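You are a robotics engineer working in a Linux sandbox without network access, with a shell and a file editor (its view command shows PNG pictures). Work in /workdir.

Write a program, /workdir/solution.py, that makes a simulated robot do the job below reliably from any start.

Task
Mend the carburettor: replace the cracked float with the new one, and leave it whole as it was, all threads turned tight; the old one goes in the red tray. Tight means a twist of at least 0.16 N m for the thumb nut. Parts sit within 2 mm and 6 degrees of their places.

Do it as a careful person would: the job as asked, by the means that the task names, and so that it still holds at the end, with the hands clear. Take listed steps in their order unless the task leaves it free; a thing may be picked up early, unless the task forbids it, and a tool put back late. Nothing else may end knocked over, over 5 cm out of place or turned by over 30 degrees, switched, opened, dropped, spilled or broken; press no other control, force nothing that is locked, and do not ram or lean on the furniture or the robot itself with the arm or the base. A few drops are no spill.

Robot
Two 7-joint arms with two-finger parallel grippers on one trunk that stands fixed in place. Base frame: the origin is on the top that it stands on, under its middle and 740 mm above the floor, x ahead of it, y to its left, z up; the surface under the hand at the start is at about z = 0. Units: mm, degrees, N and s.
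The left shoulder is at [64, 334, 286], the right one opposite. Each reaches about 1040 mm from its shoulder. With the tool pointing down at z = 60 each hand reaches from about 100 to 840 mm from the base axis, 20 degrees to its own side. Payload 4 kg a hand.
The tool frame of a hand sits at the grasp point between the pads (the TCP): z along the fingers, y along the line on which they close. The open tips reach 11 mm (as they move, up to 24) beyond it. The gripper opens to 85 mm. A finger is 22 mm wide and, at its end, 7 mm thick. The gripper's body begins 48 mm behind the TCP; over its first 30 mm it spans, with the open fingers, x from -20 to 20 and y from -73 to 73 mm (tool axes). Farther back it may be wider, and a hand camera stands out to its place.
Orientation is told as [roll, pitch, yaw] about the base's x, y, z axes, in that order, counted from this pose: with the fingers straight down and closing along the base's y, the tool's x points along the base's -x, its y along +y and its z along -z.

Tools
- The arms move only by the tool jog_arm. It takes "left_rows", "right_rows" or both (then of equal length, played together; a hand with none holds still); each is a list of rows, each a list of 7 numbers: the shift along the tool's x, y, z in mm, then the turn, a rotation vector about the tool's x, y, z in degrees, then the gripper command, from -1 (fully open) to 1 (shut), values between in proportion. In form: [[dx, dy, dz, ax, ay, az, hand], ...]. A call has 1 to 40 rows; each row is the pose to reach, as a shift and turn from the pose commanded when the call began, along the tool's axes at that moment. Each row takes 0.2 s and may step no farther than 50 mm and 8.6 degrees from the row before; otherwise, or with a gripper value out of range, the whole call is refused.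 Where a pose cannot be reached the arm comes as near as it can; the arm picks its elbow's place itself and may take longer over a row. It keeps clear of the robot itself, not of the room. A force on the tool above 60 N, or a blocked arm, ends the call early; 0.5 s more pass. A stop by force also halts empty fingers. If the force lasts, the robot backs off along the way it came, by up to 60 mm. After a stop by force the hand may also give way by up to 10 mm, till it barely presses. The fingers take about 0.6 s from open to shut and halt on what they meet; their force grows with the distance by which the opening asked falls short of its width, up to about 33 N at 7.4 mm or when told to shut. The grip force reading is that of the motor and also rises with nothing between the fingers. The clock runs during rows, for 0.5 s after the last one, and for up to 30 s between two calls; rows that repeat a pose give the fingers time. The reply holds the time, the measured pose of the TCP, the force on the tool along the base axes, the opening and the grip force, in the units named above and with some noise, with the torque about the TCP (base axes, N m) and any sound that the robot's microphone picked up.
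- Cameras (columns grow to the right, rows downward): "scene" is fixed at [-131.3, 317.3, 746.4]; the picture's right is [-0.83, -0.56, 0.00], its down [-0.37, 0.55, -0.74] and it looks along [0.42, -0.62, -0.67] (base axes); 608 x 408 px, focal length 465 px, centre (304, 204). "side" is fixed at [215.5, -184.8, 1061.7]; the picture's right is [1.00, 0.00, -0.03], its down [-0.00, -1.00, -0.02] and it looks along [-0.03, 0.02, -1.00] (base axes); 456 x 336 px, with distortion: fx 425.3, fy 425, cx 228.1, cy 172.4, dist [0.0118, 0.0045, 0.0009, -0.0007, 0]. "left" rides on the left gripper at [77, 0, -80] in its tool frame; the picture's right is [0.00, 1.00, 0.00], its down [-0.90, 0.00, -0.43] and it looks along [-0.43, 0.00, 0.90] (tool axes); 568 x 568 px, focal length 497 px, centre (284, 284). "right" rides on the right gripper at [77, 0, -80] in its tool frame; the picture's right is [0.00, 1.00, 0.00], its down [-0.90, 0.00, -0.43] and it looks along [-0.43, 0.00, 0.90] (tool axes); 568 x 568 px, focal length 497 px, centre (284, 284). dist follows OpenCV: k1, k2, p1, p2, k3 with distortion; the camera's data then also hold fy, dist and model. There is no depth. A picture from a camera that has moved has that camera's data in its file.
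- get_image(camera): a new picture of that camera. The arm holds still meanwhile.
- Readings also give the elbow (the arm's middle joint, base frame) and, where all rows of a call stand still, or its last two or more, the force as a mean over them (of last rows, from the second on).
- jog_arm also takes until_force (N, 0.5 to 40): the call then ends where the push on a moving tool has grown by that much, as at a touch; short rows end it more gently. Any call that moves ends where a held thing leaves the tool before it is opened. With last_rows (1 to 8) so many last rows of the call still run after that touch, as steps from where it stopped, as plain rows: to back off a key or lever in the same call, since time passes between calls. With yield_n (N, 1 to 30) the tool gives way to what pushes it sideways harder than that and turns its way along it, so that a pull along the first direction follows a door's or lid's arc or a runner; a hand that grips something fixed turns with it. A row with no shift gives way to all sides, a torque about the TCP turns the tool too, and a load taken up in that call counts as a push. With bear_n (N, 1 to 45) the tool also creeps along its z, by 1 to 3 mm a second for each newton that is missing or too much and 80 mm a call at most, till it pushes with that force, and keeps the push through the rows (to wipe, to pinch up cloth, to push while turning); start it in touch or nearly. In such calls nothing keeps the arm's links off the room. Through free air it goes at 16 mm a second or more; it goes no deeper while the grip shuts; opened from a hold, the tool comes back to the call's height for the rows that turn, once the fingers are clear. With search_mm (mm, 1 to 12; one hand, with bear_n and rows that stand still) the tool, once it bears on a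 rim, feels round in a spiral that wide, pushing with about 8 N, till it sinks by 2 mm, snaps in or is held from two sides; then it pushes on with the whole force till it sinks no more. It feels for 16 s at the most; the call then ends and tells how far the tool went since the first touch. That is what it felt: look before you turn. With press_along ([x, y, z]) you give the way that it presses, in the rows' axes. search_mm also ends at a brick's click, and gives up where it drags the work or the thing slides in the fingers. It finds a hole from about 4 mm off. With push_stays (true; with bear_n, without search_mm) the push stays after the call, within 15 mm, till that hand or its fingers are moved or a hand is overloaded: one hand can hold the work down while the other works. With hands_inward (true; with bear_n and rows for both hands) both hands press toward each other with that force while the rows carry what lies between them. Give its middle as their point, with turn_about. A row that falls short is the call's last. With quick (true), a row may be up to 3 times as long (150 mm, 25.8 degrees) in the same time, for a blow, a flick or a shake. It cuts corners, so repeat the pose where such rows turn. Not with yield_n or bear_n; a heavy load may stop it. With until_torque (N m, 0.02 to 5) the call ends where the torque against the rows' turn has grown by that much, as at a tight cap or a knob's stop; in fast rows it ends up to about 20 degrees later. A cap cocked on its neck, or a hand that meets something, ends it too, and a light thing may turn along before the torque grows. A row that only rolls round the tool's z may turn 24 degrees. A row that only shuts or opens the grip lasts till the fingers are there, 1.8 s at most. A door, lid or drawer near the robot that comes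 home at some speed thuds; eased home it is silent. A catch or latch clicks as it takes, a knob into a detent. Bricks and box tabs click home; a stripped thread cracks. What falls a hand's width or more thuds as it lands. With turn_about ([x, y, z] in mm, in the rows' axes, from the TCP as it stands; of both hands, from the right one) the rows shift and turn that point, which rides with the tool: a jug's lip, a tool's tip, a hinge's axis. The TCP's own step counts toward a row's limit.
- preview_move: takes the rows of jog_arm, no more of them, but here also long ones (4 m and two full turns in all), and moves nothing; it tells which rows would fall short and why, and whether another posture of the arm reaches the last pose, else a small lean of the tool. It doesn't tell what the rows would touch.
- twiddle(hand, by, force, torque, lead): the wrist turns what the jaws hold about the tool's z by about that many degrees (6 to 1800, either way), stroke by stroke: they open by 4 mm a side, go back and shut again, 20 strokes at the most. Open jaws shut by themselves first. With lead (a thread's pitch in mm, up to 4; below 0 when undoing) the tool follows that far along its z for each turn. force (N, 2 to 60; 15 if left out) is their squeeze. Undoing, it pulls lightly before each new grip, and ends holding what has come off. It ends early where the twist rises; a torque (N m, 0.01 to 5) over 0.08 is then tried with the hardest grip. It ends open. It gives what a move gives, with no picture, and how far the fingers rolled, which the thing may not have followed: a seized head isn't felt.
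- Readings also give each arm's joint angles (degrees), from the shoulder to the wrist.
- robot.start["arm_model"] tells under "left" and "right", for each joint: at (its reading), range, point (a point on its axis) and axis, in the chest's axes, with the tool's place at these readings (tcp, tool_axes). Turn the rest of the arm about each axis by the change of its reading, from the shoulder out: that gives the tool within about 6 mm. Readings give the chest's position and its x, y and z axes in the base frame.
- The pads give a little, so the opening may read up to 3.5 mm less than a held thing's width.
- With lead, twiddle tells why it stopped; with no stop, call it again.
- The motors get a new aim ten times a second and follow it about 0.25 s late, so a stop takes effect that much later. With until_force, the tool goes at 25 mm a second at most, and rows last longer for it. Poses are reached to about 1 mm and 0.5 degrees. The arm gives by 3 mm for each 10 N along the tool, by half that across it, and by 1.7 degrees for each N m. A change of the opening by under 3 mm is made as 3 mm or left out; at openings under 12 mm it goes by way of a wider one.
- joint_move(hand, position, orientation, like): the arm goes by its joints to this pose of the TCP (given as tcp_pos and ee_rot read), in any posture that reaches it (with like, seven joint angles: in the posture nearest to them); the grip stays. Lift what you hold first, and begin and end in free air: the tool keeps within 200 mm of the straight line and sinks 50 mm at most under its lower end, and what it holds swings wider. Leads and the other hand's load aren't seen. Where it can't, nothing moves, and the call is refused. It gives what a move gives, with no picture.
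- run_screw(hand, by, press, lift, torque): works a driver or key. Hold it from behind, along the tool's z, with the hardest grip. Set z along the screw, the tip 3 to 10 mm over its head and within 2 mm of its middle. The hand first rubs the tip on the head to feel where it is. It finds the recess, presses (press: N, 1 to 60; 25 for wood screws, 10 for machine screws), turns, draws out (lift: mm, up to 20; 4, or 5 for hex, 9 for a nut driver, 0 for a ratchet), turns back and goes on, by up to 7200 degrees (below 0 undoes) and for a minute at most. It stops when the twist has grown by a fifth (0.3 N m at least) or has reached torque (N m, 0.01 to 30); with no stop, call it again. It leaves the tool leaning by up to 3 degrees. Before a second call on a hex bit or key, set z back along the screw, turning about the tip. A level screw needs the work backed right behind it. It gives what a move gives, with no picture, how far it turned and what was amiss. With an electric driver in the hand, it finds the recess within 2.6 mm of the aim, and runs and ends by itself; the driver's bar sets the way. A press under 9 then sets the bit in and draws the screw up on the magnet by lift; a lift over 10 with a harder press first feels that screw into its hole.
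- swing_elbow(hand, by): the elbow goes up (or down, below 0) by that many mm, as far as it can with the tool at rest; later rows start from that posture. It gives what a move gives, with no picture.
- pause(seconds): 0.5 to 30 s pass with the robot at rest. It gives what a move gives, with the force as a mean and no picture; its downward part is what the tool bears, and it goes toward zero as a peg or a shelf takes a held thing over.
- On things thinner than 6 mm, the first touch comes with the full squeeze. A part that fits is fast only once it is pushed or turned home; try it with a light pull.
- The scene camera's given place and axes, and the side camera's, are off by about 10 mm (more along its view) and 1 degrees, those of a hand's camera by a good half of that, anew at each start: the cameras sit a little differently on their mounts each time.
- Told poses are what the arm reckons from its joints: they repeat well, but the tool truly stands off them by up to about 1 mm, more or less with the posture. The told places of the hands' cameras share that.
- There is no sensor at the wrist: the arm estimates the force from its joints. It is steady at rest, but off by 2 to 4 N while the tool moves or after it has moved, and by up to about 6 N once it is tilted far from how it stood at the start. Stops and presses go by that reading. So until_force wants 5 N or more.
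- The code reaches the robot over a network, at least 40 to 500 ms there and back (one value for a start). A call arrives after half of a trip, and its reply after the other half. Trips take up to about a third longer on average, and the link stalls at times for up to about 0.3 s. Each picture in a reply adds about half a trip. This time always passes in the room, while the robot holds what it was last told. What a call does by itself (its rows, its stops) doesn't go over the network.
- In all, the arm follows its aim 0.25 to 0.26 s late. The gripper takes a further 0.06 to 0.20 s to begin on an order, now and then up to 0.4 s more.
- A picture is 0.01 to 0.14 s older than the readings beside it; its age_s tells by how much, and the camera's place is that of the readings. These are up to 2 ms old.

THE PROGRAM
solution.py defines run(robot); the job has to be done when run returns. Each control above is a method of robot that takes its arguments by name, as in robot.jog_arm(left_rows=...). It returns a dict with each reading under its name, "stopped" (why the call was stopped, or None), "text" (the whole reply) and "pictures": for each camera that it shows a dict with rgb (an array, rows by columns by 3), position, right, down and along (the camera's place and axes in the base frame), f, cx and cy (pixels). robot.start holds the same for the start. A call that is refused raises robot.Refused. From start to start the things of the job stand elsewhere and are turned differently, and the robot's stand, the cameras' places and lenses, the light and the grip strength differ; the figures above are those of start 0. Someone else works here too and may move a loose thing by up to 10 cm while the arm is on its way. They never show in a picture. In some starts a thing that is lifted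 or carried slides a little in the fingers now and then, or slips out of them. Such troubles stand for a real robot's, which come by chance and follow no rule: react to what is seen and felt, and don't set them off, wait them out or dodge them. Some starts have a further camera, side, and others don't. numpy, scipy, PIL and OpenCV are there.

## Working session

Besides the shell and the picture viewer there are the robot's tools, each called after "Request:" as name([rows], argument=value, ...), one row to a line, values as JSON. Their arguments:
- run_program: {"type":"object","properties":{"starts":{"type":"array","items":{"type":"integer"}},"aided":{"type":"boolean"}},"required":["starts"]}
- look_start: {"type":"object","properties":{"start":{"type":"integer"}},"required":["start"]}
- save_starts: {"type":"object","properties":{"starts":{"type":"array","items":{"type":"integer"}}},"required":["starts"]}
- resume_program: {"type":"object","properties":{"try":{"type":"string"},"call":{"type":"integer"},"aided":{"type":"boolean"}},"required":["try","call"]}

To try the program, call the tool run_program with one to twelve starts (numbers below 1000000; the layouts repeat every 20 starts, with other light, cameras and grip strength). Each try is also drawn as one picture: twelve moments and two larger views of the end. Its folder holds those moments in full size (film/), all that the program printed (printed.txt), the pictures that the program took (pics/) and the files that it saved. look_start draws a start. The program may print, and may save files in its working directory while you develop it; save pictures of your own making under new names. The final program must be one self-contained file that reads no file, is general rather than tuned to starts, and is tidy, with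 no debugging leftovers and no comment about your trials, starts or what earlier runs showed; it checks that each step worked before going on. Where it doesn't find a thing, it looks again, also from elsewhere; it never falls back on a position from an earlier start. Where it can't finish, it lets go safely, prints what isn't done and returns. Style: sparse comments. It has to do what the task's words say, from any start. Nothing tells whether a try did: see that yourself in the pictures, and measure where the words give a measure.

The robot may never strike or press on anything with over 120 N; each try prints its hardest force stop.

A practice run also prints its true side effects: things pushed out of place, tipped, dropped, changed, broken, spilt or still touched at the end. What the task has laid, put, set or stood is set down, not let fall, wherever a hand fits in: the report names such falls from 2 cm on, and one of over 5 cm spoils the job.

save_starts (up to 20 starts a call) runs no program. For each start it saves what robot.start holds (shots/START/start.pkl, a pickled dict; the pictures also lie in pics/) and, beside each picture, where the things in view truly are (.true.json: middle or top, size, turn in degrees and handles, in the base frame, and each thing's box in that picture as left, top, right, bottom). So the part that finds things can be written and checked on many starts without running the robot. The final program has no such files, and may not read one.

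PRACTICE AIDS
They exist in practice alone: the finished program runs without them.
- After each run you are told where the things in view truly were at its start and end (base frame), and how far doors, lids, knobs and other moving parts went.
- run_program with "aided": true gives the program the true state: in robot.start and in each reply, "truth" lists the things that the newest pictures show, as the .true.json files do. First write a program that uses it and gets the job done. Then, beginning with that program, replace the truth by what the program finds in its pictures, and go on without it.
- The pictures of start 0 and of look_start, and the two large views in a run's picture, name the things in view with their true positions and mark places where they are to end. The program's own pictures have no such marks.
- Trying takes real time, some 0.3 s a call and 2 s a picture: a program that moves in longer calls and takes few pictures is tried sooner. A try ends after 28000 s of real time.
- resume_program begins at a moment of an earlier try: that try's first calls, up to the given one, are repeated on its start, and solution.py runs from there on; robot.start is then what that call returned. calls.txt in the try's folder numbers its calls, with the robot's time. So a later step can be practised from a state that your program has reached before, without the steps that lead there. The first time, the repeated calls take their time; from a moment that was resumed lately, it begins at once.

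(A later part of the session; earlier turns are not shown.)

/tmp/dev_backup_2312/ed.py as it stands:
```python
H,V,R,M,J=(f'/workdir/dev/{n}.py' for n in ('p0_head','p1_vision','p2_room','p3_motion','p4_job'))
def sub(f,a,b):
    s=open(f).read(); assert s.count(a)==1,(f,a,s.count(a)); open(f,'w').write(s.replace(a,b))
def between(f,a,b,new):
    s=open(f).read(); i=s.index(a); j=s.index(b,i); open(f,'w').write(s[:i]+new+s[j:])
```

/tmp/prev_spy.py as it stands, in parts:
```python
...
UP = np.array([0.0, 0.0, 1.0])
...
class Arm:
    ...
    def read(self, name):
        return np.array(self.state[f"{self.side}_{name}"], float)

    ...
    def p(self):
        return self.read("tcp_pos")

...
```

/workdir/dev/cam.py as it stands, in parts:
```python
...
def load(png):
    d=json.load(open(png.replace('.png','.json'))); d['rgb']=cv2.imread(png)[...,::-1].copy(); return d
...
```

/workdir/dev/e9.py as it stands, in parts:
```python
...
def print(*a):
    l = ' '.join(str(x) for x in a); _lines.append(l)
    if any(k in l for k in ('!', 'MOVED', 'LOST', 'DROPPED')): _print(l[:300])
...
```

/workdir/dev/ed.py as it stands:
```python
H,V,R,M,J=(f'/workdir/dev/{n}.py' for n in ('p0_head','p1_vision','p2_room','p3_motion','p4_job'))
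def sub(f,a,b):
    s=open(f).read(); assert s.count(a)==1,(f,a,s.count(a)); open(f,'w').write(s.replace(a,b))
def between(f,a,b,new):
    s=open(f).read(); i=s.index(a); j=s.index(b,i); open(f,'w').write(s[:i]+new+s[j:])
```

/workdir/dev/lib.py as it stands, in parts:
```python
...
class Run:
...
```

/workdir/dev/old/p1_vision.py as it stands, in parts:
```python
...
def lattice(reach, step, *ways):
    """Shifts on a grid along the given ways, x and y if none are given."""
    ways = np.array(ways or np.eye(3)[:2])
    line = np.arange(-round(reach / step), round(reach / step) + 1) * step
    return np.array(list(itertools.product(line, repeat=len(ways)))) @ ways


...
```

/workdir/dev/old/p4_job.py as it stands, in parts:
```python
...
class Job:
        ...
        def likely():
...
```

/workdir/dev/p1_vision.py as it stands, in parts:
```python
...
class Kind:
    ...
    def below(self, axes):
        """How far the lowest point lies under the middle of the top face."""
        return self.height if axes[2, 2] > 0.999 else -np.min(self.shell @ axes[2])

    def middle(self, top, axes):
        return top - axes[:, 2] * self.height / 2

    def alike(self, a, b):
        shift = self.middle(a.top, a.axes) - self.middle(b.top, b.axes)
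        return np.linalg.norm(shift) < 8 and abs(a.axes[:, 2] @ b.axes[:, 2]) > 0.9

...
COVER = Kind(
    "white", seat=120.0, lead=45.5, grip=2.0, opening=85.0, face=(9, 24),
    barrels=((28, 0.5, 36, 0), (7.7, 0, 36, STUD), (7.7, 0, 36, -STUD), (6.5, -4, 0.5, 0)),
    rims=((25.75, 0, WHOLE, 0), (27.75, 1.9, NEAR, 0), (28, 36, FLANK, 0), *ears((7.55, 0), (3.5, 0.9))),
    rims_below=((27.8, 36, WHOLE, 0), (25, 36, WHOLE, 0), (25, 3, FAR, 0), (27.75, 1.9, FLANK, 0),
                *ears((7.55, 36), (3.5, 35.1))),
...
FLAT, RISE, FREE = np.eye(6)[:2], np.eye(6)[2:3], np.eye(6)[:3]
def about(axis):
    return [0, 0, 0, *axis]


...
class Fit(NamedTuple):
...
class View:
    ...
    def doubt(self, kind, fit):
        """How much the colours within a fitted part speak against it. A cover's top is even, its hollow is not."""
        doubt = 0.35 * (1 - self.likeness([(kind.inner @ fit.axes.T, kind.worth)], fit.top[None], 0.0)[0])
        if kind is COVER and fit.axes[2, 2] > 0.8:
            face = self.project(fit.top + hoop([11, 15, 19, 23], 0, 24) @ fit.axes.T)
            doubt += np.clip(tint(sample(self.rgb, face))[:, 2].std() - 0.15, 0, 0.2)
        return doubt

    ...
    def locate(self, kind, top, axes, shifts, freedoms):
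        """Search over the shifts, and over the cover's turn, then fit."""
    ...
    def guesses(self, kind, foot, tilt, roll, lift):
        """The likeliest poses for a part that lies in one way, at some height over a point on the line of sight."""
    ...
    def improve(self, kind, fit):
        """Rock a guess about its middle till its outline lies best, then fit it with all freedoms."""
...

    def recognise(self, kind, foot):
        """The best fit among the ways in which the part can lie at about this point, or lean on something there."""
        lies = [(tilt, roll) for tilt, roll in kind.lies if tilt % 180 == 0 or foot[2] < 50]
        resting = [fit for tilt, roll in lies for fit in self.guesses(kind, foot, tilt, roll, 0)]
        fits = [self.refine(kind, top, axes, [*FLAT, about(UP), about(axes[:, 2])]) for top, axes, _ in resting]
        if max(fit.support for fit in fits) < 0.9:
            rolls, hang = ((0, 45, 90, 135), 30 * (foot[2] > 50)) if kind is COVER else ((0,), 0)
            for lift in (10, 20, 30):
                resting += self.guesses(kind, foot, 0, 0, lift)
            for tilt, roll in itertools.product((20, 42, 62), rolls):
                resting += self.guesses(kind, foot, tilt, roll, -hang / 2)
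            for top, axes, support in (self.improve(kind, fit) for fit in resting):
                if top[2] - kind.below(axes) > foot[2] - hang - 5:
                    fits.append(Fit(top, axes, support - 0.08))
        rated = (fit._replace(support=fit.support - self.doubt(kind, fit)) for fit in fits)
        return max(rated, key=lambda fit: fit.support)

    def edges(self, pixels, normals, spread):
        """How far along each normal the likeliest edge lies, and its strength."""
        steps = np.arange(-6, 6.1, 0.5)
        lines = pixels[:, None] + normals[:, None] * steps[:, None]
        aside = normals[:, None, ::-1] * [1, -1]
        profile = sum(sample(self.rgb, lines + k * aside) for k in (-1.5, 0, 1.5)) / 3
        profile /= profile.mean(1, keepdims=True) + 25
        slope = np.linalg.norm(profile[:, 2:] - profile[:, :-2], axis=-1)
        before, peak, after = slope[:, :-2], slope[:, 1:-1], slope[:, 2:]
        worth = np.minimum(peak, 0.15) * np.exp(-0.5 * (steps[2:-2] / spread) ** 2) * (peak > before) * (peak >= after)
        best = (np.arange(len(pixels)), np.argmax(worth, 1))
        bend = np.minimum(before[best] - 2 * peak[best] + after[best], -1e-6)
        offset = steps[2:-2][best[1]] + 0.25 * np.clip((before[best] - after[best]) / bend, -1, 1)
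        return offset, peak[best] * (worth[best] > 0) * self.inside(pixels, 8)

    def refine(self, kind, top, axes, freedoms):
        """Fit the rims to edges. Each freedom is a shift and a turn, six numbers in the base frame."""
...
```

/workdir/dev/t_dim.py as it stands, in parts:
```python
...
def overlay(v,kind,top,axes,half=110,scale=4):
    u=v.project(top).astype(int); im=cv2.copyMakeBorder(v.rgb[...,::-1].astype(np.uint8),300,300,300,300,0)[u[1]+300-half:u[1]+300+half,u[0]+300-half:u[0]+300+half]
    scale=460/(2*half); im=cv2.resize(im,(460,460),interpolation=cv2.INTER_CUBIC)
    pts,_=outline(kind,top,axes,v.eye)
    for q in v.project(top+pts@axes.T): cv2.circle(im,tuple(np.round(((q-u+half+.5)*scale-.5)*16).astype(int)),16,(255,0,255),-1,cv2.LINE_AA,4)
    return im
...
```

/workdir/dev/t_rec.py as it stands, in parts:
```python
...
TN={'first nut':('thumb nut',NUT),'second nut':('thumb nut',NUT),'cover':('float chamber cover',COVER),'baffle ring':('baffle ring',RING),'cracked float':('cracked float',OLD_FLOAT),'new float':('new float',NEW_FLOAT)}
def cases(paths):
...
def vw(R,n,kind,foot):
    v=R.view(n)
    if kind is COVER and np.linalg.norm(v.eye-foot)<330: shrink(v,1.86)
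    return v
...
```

View /tmp/x.png

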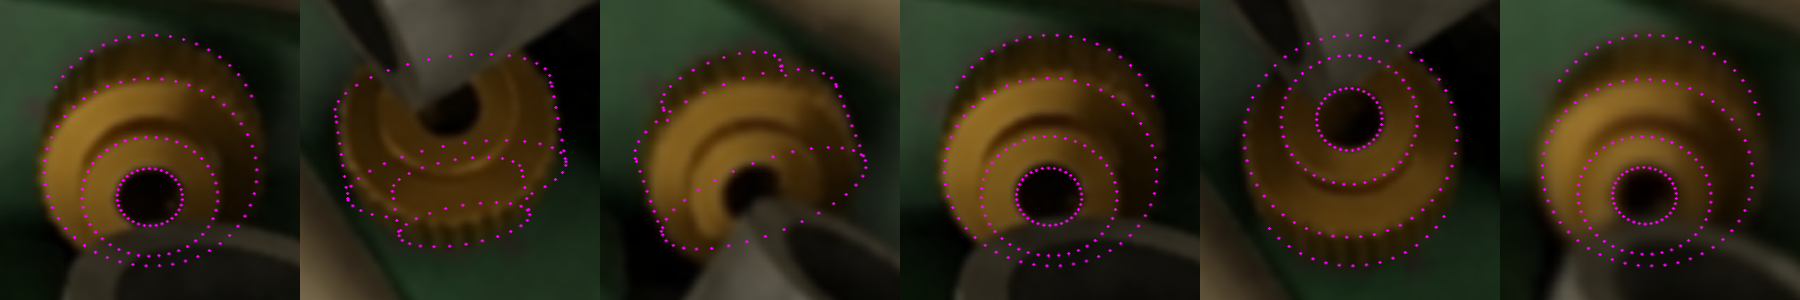

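```bash
cd /workdir && mkdir -p dev/old/v44 && cp dev/p?_*.py dev/old/v44/ && cp solution.py dev/old/final_044.py && cat dev/t_rec.py; ls runs | sed 's/_start.*//' | uniq -c | tr '\n' ' '; grep -c recognise runs/*/notes.txt | grep -v ':0' | wc -l; cat dev/prep.py dev/drill.py
```

```text
exec(open('/workdir/dev/lib.py').read())
import re,time
TN={'first nut':('thumb nut',NUT),'second nut':('thumb nut',NUT),'cover':('float chamber cover',COVER),'baffle ring':('baffle ring',RING),'cracked float':('cracked float',OLD_FLOAT),'new float':('new float',NEW_FLOAT)}
def cases(paths):
    for path in paths:
        R=Run(path); L=R.D['log']; name=None
        for l in open(path+'/notes.txt'):
            m=re.search(r'> find (.*?) \[',l)
            if m: name=m[1]
            m=re.search(r'^ *(\d+) .*\. recognise \[([^\]]*)\].* s([\d.]+)',l)
            if m and int(m[1]) in R.file:
                n=int(m[1]); foot=np.array(m[2].split(),float); tn,kind=TN[name]
                ts=[t for e in L[max(n-4,0):n+1] for t in e['out'].get('truth') or [] if t['name']==tn and 'centre' in t and np.linalg.norm(np.array(t['centre'])-foot-UP*10)<42]
                yield path,R,n,name,kind,foot,ts[-1] if ts else None,float(m[3])
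def shrink(v,k):
    v.rgb=cv2.GaussianBlur(cv2.resize(v.rgb,None,fx=1/k,fy=1/k,interpolation=cv2.INTER_AREA),(0,0),.65); v.f/=k; v.middle=(v.middle+.5)/k-.5; v.labels=v.label()
def vw(R,n,kind,foot):
    v=R.view(n)
    if kind is COVER and np.linalg.norm(v.eye-foot)<330: shrink(v,1.86)
    return v
if __name__=='__main__':
    half=int(sys.argv[1]); out=[]
    for i,(path,R,n,name,kind,foot,t,old) in enumerate(cases(sys.argv[2:])):
        if i%2!=half or (t is None and foot[0]<100): continue
        v=vw(R,n,kind,foot); t0=time.process_time(); f=v.recognise(kind,foot); c=f.top-f.axes[:,2]*kind.height/2; tilt=np.degrees(np.arccos(np.clip(f.axes[2,2],-1,1)))
        out.append(dict(path=path,n=n,name=name,fit=tuple(f),t=t,old=old,fill=v.filling(kind,f),err=t and np.linalg.norm(c-t['centre']),tilt=tilt,cpu=time.process_time()-t0,foot=foot))
    pickle.dump(out,open(f'/tmp/rec{half}.pkl','wb'))
      1 002       1 003       1 004       1 005       1 006       1 007       1 008       1 009       1 010       1 011       4 012      12 013       3 014      12 015       1 016       1 017       1 018       1 019      12 020      10 021       8 022      12 023      12 024       1 025       1 026       1 027       1 028       1 029      10 030       1 031       1 032       1 033       1 034       5 035      10 036       1 037       8 038      12 039      10 040      10 041       2 042      10 043      10 044 90
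# prep.py run call part-name : context for resume.py
exec(open('/workdir/dev/t_leaf2.py').read().split("if __name__")[0])
path,n,lost='runs/'+sys.argv[1],int(sys.argv[2]),sys.argv[3]; R=Run(path); L=R.D['log']; k=int(path.split('start')[-1])
while L[n-1]['call']!='jog_arm': n-=1
parts={}; tray=None
for T in [R.D['start']['truth']]+[e['out'].get('truth') or [] for e in L[:n+3]]:
    T=[t for t in T if 'centre' in t]; nuts=[t for t in T if t['name']=='thumb nut']
    if len(nuts)==2: parts['first nut'],parts['second nut']=nuts
    for t in T:
        if t['name']=='red tray': tray=(at(t['centre'],0),t['yaw'],1)
        if t['name'] in ('baffle ring','new float','cracked float'): parts[t['name']]=t
        if t['name']=='float chamber cover': parts['cover']=t
st=start(k%20); st={**st,'pictures':{a:{x:y for x,y in b.items() if x!='rgb'} for a,b in st['pictures'].items()}}
pickle.dump(dict(start=st,cal=R.cal,leaflet=tuple(true_leaf(path)),tray=tray,parts=parts,lost=lost,opening=1.0,fit=len(sys.argv)>4),open('/workdir/dev/ctx.pkl','wb'))
print('resume at',n,{a:(b['centre'],b['tilt']) for a,b in parts.items()}); print(open(path+'/calls.txt').read().split('\n')[n-1][:100])
os.system('./build.sh spy.py resume.py')
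_P, _MAXD = 0.035, 14
def _hook(spy):
    rng = np.random.default_rng(int(abs(spy.start['pictures']['scene']['position'][0]) * 100)); done = _S['done'] = []
    def hook(name, kw):
        job = _S.get('job')
        if not (name == 'jog_arm' and job and job.arm and job.arm.load and _S.get('armed') and len(done) < _MAXD): return None
        if not (job.held or job.arm.load is not NUT) or 'set_down' in spy.tag: return None
        key = job.arm.side + '_rows'; rows = kw[key]
        if len(rows) < 4 or _S.get('bring_drops', 0) >= 1: return None
        p = _P * (0.4 if 'until_force' in kw else 1)
        if rng.random() > 1 - (1 - p) ** len(rows): return None
        k = int(rng.integers(1, len(rows) - 1)); rows = [list(r) for r in rows[:k + 2]]
        for r in rows[k:]: r[6] = max(-1.0, 1 - (job.arm.width + 9) / 42.5)
        done.append(_S['part'].name); _S['bring_drops'] = _S.get('bring_drops', 0) + 1
        o = spy._r.jog_arm(**{key: (rows + [rows[-1]] * 2)[-40:]}); note('INJECT drop', _S['part'].name, o[job.arm.side + '_tcp_pos'], spy.tag)
        spy.log.append(dict(n=len(spy.log) + 1, call='jog_arm', kw={}, tag='inject', out={k: v for k, v in o.items() if k != 'pictures'}))
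        return {key: [[0, 0, 0, 0, 0, 0, 1.0]]}
    return hook
def _steps(job):
    lost = set(); res = _S['res'] = []
    def do(part, put):
        if part in lost: return
        if put == job.fit and lost & {job.old, job.new, job.ring, job.cover}: put = job.lay_aside
        _S['part'], _S['bring_drops'] = part, 0; n = len(_S['spy'].log)
        try: job.bring(part, put); ok = True
        except Trouble as e:
            ok = False; lost.add(part); note('FAILED', part.name, e, loud=True); job.withdraw(); job.held = None
        if _S['bring_drops'] or not ok: res.append(f"{part.name.split()[-1] if 'float' not in part.name else part.name[:3]}@{n}{'+' if ok else '-'}{len(_S['spy'].log) - n}")
    def arm(): _S['armed'] = True
    yield 'survey', job.survey
    yield 'arm', arm
    for nut in job.nuts: yield 'nut', partial(do, nut, job.lay_aside)
    for k in range(2):
        for part, put in [(job.cover, job.lay_aside), (job.ring, job.lay_aside), (job.new, job.lay_aside) if k else (job.old, job.lay_in_tray),
                          (job.new, job.fit), (job.ring, job.fit), (job.cover, job.fit), (job.nuts[k], job.lay_aside)]:
            yield part.name, partial(do, part, put)
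    yield 'sum', lambda: _print(' '.join(res))
Job.steps = _steps
```

```bash
cd /workdir && grep -n "def recognise" -A18 dev/p1_vision.py | head -5; python - <<'E'
exec(open('/workdir/dev/ed.py').read())
between(V,'    def recognise(self, kind, foot):','    def edges(self, pixels','''    def recognise(self, kind, foot):
        """The best fits among the ways in which the part can lie at about this point, or lean on something there."""
        lies = [(tilt, roll) for tilt, roll in kind.lies if tilt % 180 == 0 or foot[2] < 50]
        resting = [fit for tilt, roll in lies for fit in self.guesses(kind, foot, tilt, roll, 0)]
        fits = [self.refine(kind, top, axes, [*FLAT, about(UP), about(axes[:, 2])]) for top, axes, _ in resting]
        if max(fit.support for fit in fits) < 0.9:
            rolls = (0, 45, 90, 135) if kind is COVER else (0,)
            hang = foot[2] if foot[2] < 50 else 30 * (kind is COVER)
            for lift in (10, 20, 30):
                resting += self.guesses(kind, foot, 0, 0, lift)
            for tilt, roll in itertools.product((20, 42, 62), rolls):
                resting += self.guesses(kind, foot, tilt, roll, -hang / 2)
            for top, axes, support in (self.improve(kind, fit) for fit in resting):
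                if top[2] - kind.below(axes) > foot[2] - hang - 5:
                    fits.append(Fit(top, axes, support - 0.08))
        rated = (fit._replace(support=fit.support - self.doubt(kind, fit)) for fit in fits)
        return sorted(rated, key=lambda fit: -fit.support)

    def bears_out(self, kind, fit):
        """The support in this view for a fit from another."""
        sideways = self.axes[:2]
        fit = self.locate(kind, fit.top, fit.axes, lattice(3, 0.6, *sideways), sideways @ FREE)
        return fit.support - self.doubt(kind, fit)

''')
E
cat > dev/t_multi.py <<'E'
exec(open('/workdir/dev/t_rec.py').read().split("if __name__")[0])
def groups(paths):
    cur=[]
    for c in cases(paths):
        if cur and (c[0]!=cur[0][0] or np.any(c[5]!=cur[0][5]) or c[2]-cur[-1][2]>8 or len(cur)==3): yield cur; cur=[]
        cur.append(c)
    if cur: yield cur
half=int(sys.argv[1]); out=[]
paths=[p for p in sorted(glob.glob('runs/0[234]*')) if os.path.exists(p+'/notes.txt') and os.path.exists(p+'/log.pkl') and os.path.exists(p+'/pics') and int(p[5:8])>=23]
paths=[p for p in paths if Run(p).cal and Run(p).D['start'].get('truth')]
G=[g for g in groups(paths) if len(g)>1]
print(len(G),sum(any(c[6] for c in g) for g in G))
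for g in G[half::2]:
    path,R,n,name,kind,foot,t,old=g[0]; t=next((c[6] for c in g[::-1] if c[6]),None)
    if t is None and foot[0]<100: continue
    views=[vw(R,c[2],kind,foot) for c in g]; rows=[]
    for i,v in enumerate(views):
        for r,f in enumerate(v.recognise(kind,foot)[:12]):
            rows.append(dict(view=i,rank=r,fit=tuple(f),cross=[None if j==i else o.bears_out(kind,f) for j,o in enumerate(views)]))
    out.append(dict(path=path,ns=[c[2] for c in g],name=name,t=t,foot=foot,rows=rows))
pickle.dump(out,open(f'/tmp/multi{half}.pkl','wb'))
E
(time python dev/t_multi.py 0 & python dev/t_multi.py 1; wait) 2>&1 | tail
```

```text
271:    def recognise(self, kind, foot):
272-        """The best fit among the ways in which the part can lie at about this point, or lean on something there."""
273-        lies = [(tilt, roll) for tilt, roll in kind.lies if tilt % 180 == 0 or foot[2] < 50]
274-        resting = [fit for tilt, roll in lies for fit in self.guesses(kind, foot, tilt, roll, 0)]
275-        fits = [self.refine(kind, top, axes, [*FLAT, about(UP), about(axes[:, 2])]) for top, axes, _ in resting]
                  ~~~~~~^^^^^^^
  File "/workdir/dev/t_multi.py", line 4, in groups
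    for c in cases(paths):
             ~~~~~^^^^^^^
  File "<string>", line 12, in cases
KeyError: None

real	0m3.157s
user	0m2.884s
sys	0m0.091s
```

```bash
cd /workdir && grep -h "> find" runs/03[69]*/notes.txt runs/043*/notes.txt | head -3; sed -i "s/m=re.search(r'> find (.\*?) \\\\\[',l)/m=re.search(r'> find (.*?)( \\\\[|\$)',l.rstrip())/" dev/t_rec.py; grep -n "> find" dev/t_rec.py; (time python dev/t_multi.py 0 & python dev/t_multi.py 1; wait) 2>&1 | tail
```

```text
   0    0.0   > find_carburettor 
 110  220.1   > find first nut
 359  604.8   > find cover
8:            m=re.search(r'> find (.*?)( \[|$)',l.rstrip())
Still running in the background as job /tmp/bash_jobs.1000/26f1bdae0c02 (pid 4894).
```

```bash
cd /workdir; J=/tmp/bash_jobs.1000/26f1bdae0c02; cat $J/rc 2>/dev/null; cat $J/stdout $J/stderr | tail; ps aux | grep t_multi | grep -v grep; ls -la /tmp/multi*.pkl; cmp solution.py dev/old/final_044.py && echo "solution.py = tried file"
```

```text
0
   0    0.0   > find_carburettor 
 110  220.1   > find first nut
 359  604.8   > find cover
8:            m=re.search(r'> find (.*?)( \[|$)',l.rstrip())
121 82
121 82

real	23m51.661s
user	23m37.654s
sys	0m1.172s
-rw-r--r-- 1 agent agent 366871 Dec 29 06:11 /tmp/multi0.pkl
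-rw-r--r-- 1 agent agent 348910 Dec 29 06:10 /tmp/multi1.pkl
solution.py = tried file
```

```bash
cd /workdir && cat > dev/t_multi2.py <<'E'
exec(open('/workdir/dev/t_rec.py').read().split("if __name__")[0])
O=pickle.load(open('/tmp/multi0.pkl','rb'))+pickle.load(open('/tmp/multi1.pkl','rb'))
def verdict(o,f):
    kind=TN[o['name']][1]; t=o['t']
    if f is None: return 'none' if t else 'tn'
    if not t: return 'FP'
    f=Fit(*f); tilt=np.degrees(np.arccos(np.clip(f.axes[2,2],-1,1))); sym=o['name'] in('baffle ring','cracked float','new float')
    dt=min(abs(tilt-t['tilt']),abs(180-tilt-t['tilt'])) if sym else abs(tilt-t['tilt'])
    err=np.linalg.norm(kind.middle(f.top,f.axes)-t['centre'])
    return 'good' if err<6 and dt<12 else 'near' if err<10 and dt<25 else 'BAD'
def old(o):
    kind=TN[o['name']][1]; likely=[]
    for i in range(len(o['ns'])):
        fit=Fit(*[r for r in o['rows'] if r['view']==i][0]['fit']); alike=[x for x in likely if kind.alike(fit,x)]
        if fit.support>.8 or fit.support>.52 and alike: return max([fit,*alike],key=lambda f:f.support)
        if fit.support>.52: likely.append(fit)
        elif fit.support<.35 and not likely: break
def new(o,N,thr,mode,floor=.45):
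    for i in range(len(o['ns'])):
        fit=Fit(*[r for r in o['rows'] if r['view']==i][0]['fit'])
        if fit.support>.8: return fit
        c=[]
        for r in o['rows']:
            if r['view']<=i and r['rank']<N and r['fit'][2]>floor:
                x=[x for x in r['cross'][:i+1] if x is not None]
                if x: c.append((min(r['fit'][2],max(x)) if mode=='min' else (r['fit'][2]+max(x))/2,r['fit']))
        if c and max(c,key=lambda a:a[0])[0]>thr: return max(c,key=lambda a:a[0])[1]
from collections import Counter
print('old',Counter(verdict(o,old(o)) for o in O))
for mode in('min','mean'):
  for N in (1,3,6,12):
    for thr in (.45,.5,.55,.6,.65):
        print(mode,N,thr,sorted(Counter(verdict(o,new(o,N,thr,mode)) for o in O).items()))
E
python dev/t_multi2.py
```

```text
old Counter({'good': 75, 'tn': 27, 'FP': 9, 'none': 5, 'near': 1, 'BAD': 1})
min 1 0.45 [('BAD', 1), ('FP', 19), ('good', 74), ('near', 3), ('none', 4), ('tn', 17)]
min 1 0.5 [('BAD', 1), ('FP', 16), ('good', 74), ('near', 3), ('none', 4), ('tn', 20)]
min 1 0.55 [('BAD', 1), ('FP', 10), ('good', 69), ('near', 2), ('none', 10), ('tn', 26)]
min 1 0.6 [('BAD', 1), ('FP', 7), ('good', 58), ('near', 3), ('none', 20), ('tn', 29)]
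min 1 0.65 [('BAD', 1), ('FP', 7), ('good', 44), ('near', 1), ('none', 36), ('tn', 29)]
min 3 0.45 [('BAD', 1), ('FP', 20), ('good', 74), ('near', 3), ('none', 4), ('tn', 16)]
min 3 0.5 [('BAD', 1), ('FP', 16), ('good', 74), ('near', 3), ('none', 4), ('tn', 20)]
min 3 0.55 [('BAD', 1), ('FP', 10), ('good', 72), ('near', 3), ('none', 6), ('tn', 26)]
min 3 0.6 [('BAD', 1), ('FP', 7), ('good', 64), ('near', 2), ('none', 15), ('tn', 29)]
min 3 0.65 [('BAD', 1), ('FP', 7), ('good', 47), ('near', 1), ('none', 33), ('tn', 29)]
min 6 0.45 [('BAD', 1), ('FP', 20), ('good', 74), ('near', 3), ('none', 4), ('tn', 16)]
min 6 0.5 [('BAD', 1), ('FP', 16), ('good', 74), ('near', 3), ('none', 4), ('tn', 20)]
min 6 0.55 [('BAD', 1), ('FP', 10), ('good', 73), ('near', 3), ('none', 5), ('tn', 26)]
min 6 0.6 [('BAD', 1), ('FP', 7), ('good', 66), ('near', 2), ('none', 13), ('tn', 29)]
min 6 0.65 [('BAD', 1), ('FP', 7), ('good', 47), ('near', 1), ('none', 33), ('tn', 29)]
min 12 0.45 [('BAD', 1), ('FP', 20), ('good', 74), ('near', 3), ('none', 4), ('tn', 16)]
min 12 0.5 [('BAD', 1), ('FP', 16), ('good', 74), ('near', 3), ('none', 4), ('tn', 20)]
min 12 0.55 [('BAD', 1), ('FP', 10), ('good', 73), ('near', 3), ('none', 5), ('tn', 26)]
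min 12 0.6 [('BAD', 1), ('FP', 7), ('good', 66), ('near', 2), ('none', 13), ('tn', 29)]
min 12 0.65 [('BAD', 1), ('FP', 7), ('good', 47), ('near', 1), ('none', 33), ('tn', 29)]
mean 1 0.45 [('BAD', 1), ('FP', 22), ('good', 74), ('near', 3), ('none', 4), ('tn', 14)]
mean 1 0.5 [('BAD', 1), ('FP', 19), ('good', 74), ('near', 3), ('none', 4), ('tn', 17)]
mean 1 0.55 [('BAD', 1), ('FP', 14), ('good', 74), ('near', 3), ('none', 4), ('tn', 22)]
mean 1 0.6 [('BAD', 1), ('FP', 9), ('good', 70), ('near', 2), ('none', 9), ('tn', 27)]
mean 1 0.65 [('BAD', 1), ('FP', 7), ('good', 55), ('near', 2), ('none', 24), ('tn', 29)]
mean 3 0.45 [('BAD', 1), ('FP', 22), ('good', 73), ('near', 4), ('none', 4), ('tn', 14)]
mean 3 0.5 [('BAD', 1), ('FP', 19), ('good', 73), ('near', 4), ('none', 4), ('tn', 17)]
mean 3 0.55 [('BAD', 1), ('FP', 14), ('good', 73), ('near', 4), ('none', 4), ('tn', 22)]
mean 3 0.6 [('BAD', 1), ('FP', 10), ('good', 72), ('near', 3), ('none', 6), ('tn', 26)]
mean 3 0.65 [('BAD', 1), ('FP', 7), ('good', 60), ('near', 2), ('none', 19), ('tn', 29)]
mean 6 0.45 [('BAD', 1), ('FP', 22), ('good', 74), ('near', 3), ('none', 4), ('tn', 14)]
mean 6 0.5 [('BAD', 1), ('FP', 19), ('good', 74), ('near', 3), ('none', 4), ('tn', 17)]
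mean 6 0.55 [('BAD', 1), ('FP', 14), ('good', 74), ('near', 3), ('none', 4), ('tn', 22)]
mean 6 0.6 [('BAD', 1), ('FP', 10), ('good', 73), ('near', 3), ('none', 5), ('tn', 26)]
mean 6 0.65 [('BAD', 1), ('FP', 7), ('good', 60), ('near', 2), ('none', 19), ('tn', 29)]
mean 12 0.45 [('BAD', 1), ('FP', 22), ('good', 74), ('near', 3), ('none', 4), ('tn', 14)]
mean 12 0.5 [('BAD', 1), ('FP', 19), ('good', 74), ('near', 3), ('none', 4), ('tn', 17)]
mean 12 0.55 [('BAD', 1), ('FP', 14), ('good', 74), ('near', 3), ('none', 4), ('tn', 22)]
mean 12 0.6 [('BAD', 1), ('FP', 10), ('good', 73), ('near', 3), ('none', 5), ('tn', 26)]
mean 12 0.65 [('BAD', 1), ('FP', 7), ('good', 60), ('near', 2), ('none', 19), ('tn', 29)]
```

```bash
cd /workdir && cat > /tmp/t4.py <<'E'
exec(open('/workdir/dev/t_multi2.py').read().split("from collections")[0])
ims=[]
for o in O:
    a,b=old(o),new(o,4,.58,'mean'); va,vb=verdict(o,a),verdict(o,b)
    if (va,vb) not in (('good','good'),('tn','tn')):
        f=Fit(*(b if b is not None else a if a is not None else o['rows'][0]['fit'])); kind=TN[o['name']][1]
        print(len(ims),o['path'][5:],o['ns'],o['name'],va,vb,o['foot'],f.top,round(f.support,2),o['t'] and (o['t']['centre'],o['t']['tilt']))
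        im=overlay(vw(Run(o['path']),o['ns'][0],kind,o['foot']),kind,*f[:2],size=230); cv2.putText(im,f"{len(ims)} {va} {vb}",(3,14),0,.5,(0,255,255)); ims.append(im)
while len(ims)%7: ims.append(0*ims[0])
cv2.imwrite('/tmp/x.png',np.vstack([np.hstack(ims[i:i+7]) for i in range(0,len(ims),7)]))
E
python /tmp/t4.py
```

```text
0 036_start112 [393, 396] cover none none [318.8 -53.9 102. ] [325.67 -41.52 120.  ] 0.5 ([321.0, -56.0, 105.0], 51)
1 036_start112 [462, 465] cover none none [317.8 -53.9 102. ] [326.52 -42.4  130.26] 0.43 ([321.0, -56.0, 105.0], 51)
2 036_start112 [487, 490] cover none none [340.  -54.7 102. ] [325.89 -42.72 124.61] 0.45 ([321.0, -56.0, 105.0], 51)
3 036_start112 [548, 551] cover good near [340.8 -69.9  84. ] [321.75 -42.32 108.71] 0.69 ([321.0, -56.0, 105.0], 51)
4 036_start113 [545, 548, 551] cover FP FP [304.3 -27.   -0.9] [330.64   4.46   4.48] 0.76 None
5 036_start134 [269, 272, 275] cover FP FP [523. 469.   0.] [545.65 483.19  58.65] 0.55 None
6 036_start134 [404, 407, 410] cover FP tn [481.5 472.5   0. ] [490.64 484.42  54.53] 0.57 None
7 036_start134 [420, 424, 428] cover tn FP [110.5 472.5   0. ] [ 84.05 491.18  47.21] 0.57 None
8 038_start140 [416, 419] cover FP FP [ 377.2 -416.7   -0.9] [ 335.57 -458.87   25.63] 0.71 None
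9 038_start142 [322, 326, 329] cover FP FP [534.4 120.3  -0.2] [490.31 117.6   35.62] 0.79 None
10 038_start144 [270, 273] cover FP FP [383.3 -17.3  -1.9] [361.57  16.96  39.3 ] 0.84 None
11 036_start112 [371, 374] cover none none [332.8 -56.9 102. ] [334.32 -41.07 136.61] 0.44 ([321.0, -56.0, 105.0], 51)
12 036_start112 [399, 402] cover none near [319.5 -59.5  84. ] [322.38 -43.06 109.28] 0.65 ([321.0, -56.0, 105.0], 51)
13 036_start130 [386, 389] cover near near [ 389.  -223.7    6.1] [ 387.81 -254.6    33.95] 0.68 ([400.0, -242.0, 28.0], 90)
14 036_start134 [297, 301, 305] cover FP FP [104.7 474.8   0. ] [ 87.88 494.13  36.48] 0.54 None
15 036_start134 [391, 394, 397] cover tn FP [548. 469.   0.] [562.89 486.34  51.3 ] 0.55 None
16 038_start143 [636, 639] cover BAD BAD [ 427.6 -223.5   -0.9] [ 436.13 -221.73   12.1 ] 0.73 ([435.0, -222.0, 20.0], 175)
17 038_start144 [336, 339] cover FP FP [382.6 -18.2   1.1] [341.13   1.23  37.39] 0.83 None
18 038_start149 [603, 606] cover tn FP [316.7 -57.1  -1.5] [331.61 -97.03  35.61] 0.8 None
19 043_start166 [393, 396] cover FP FP [437.6 -86.4  -0.8] [ 455.64 -126.89   37.42] 0.83 None
```

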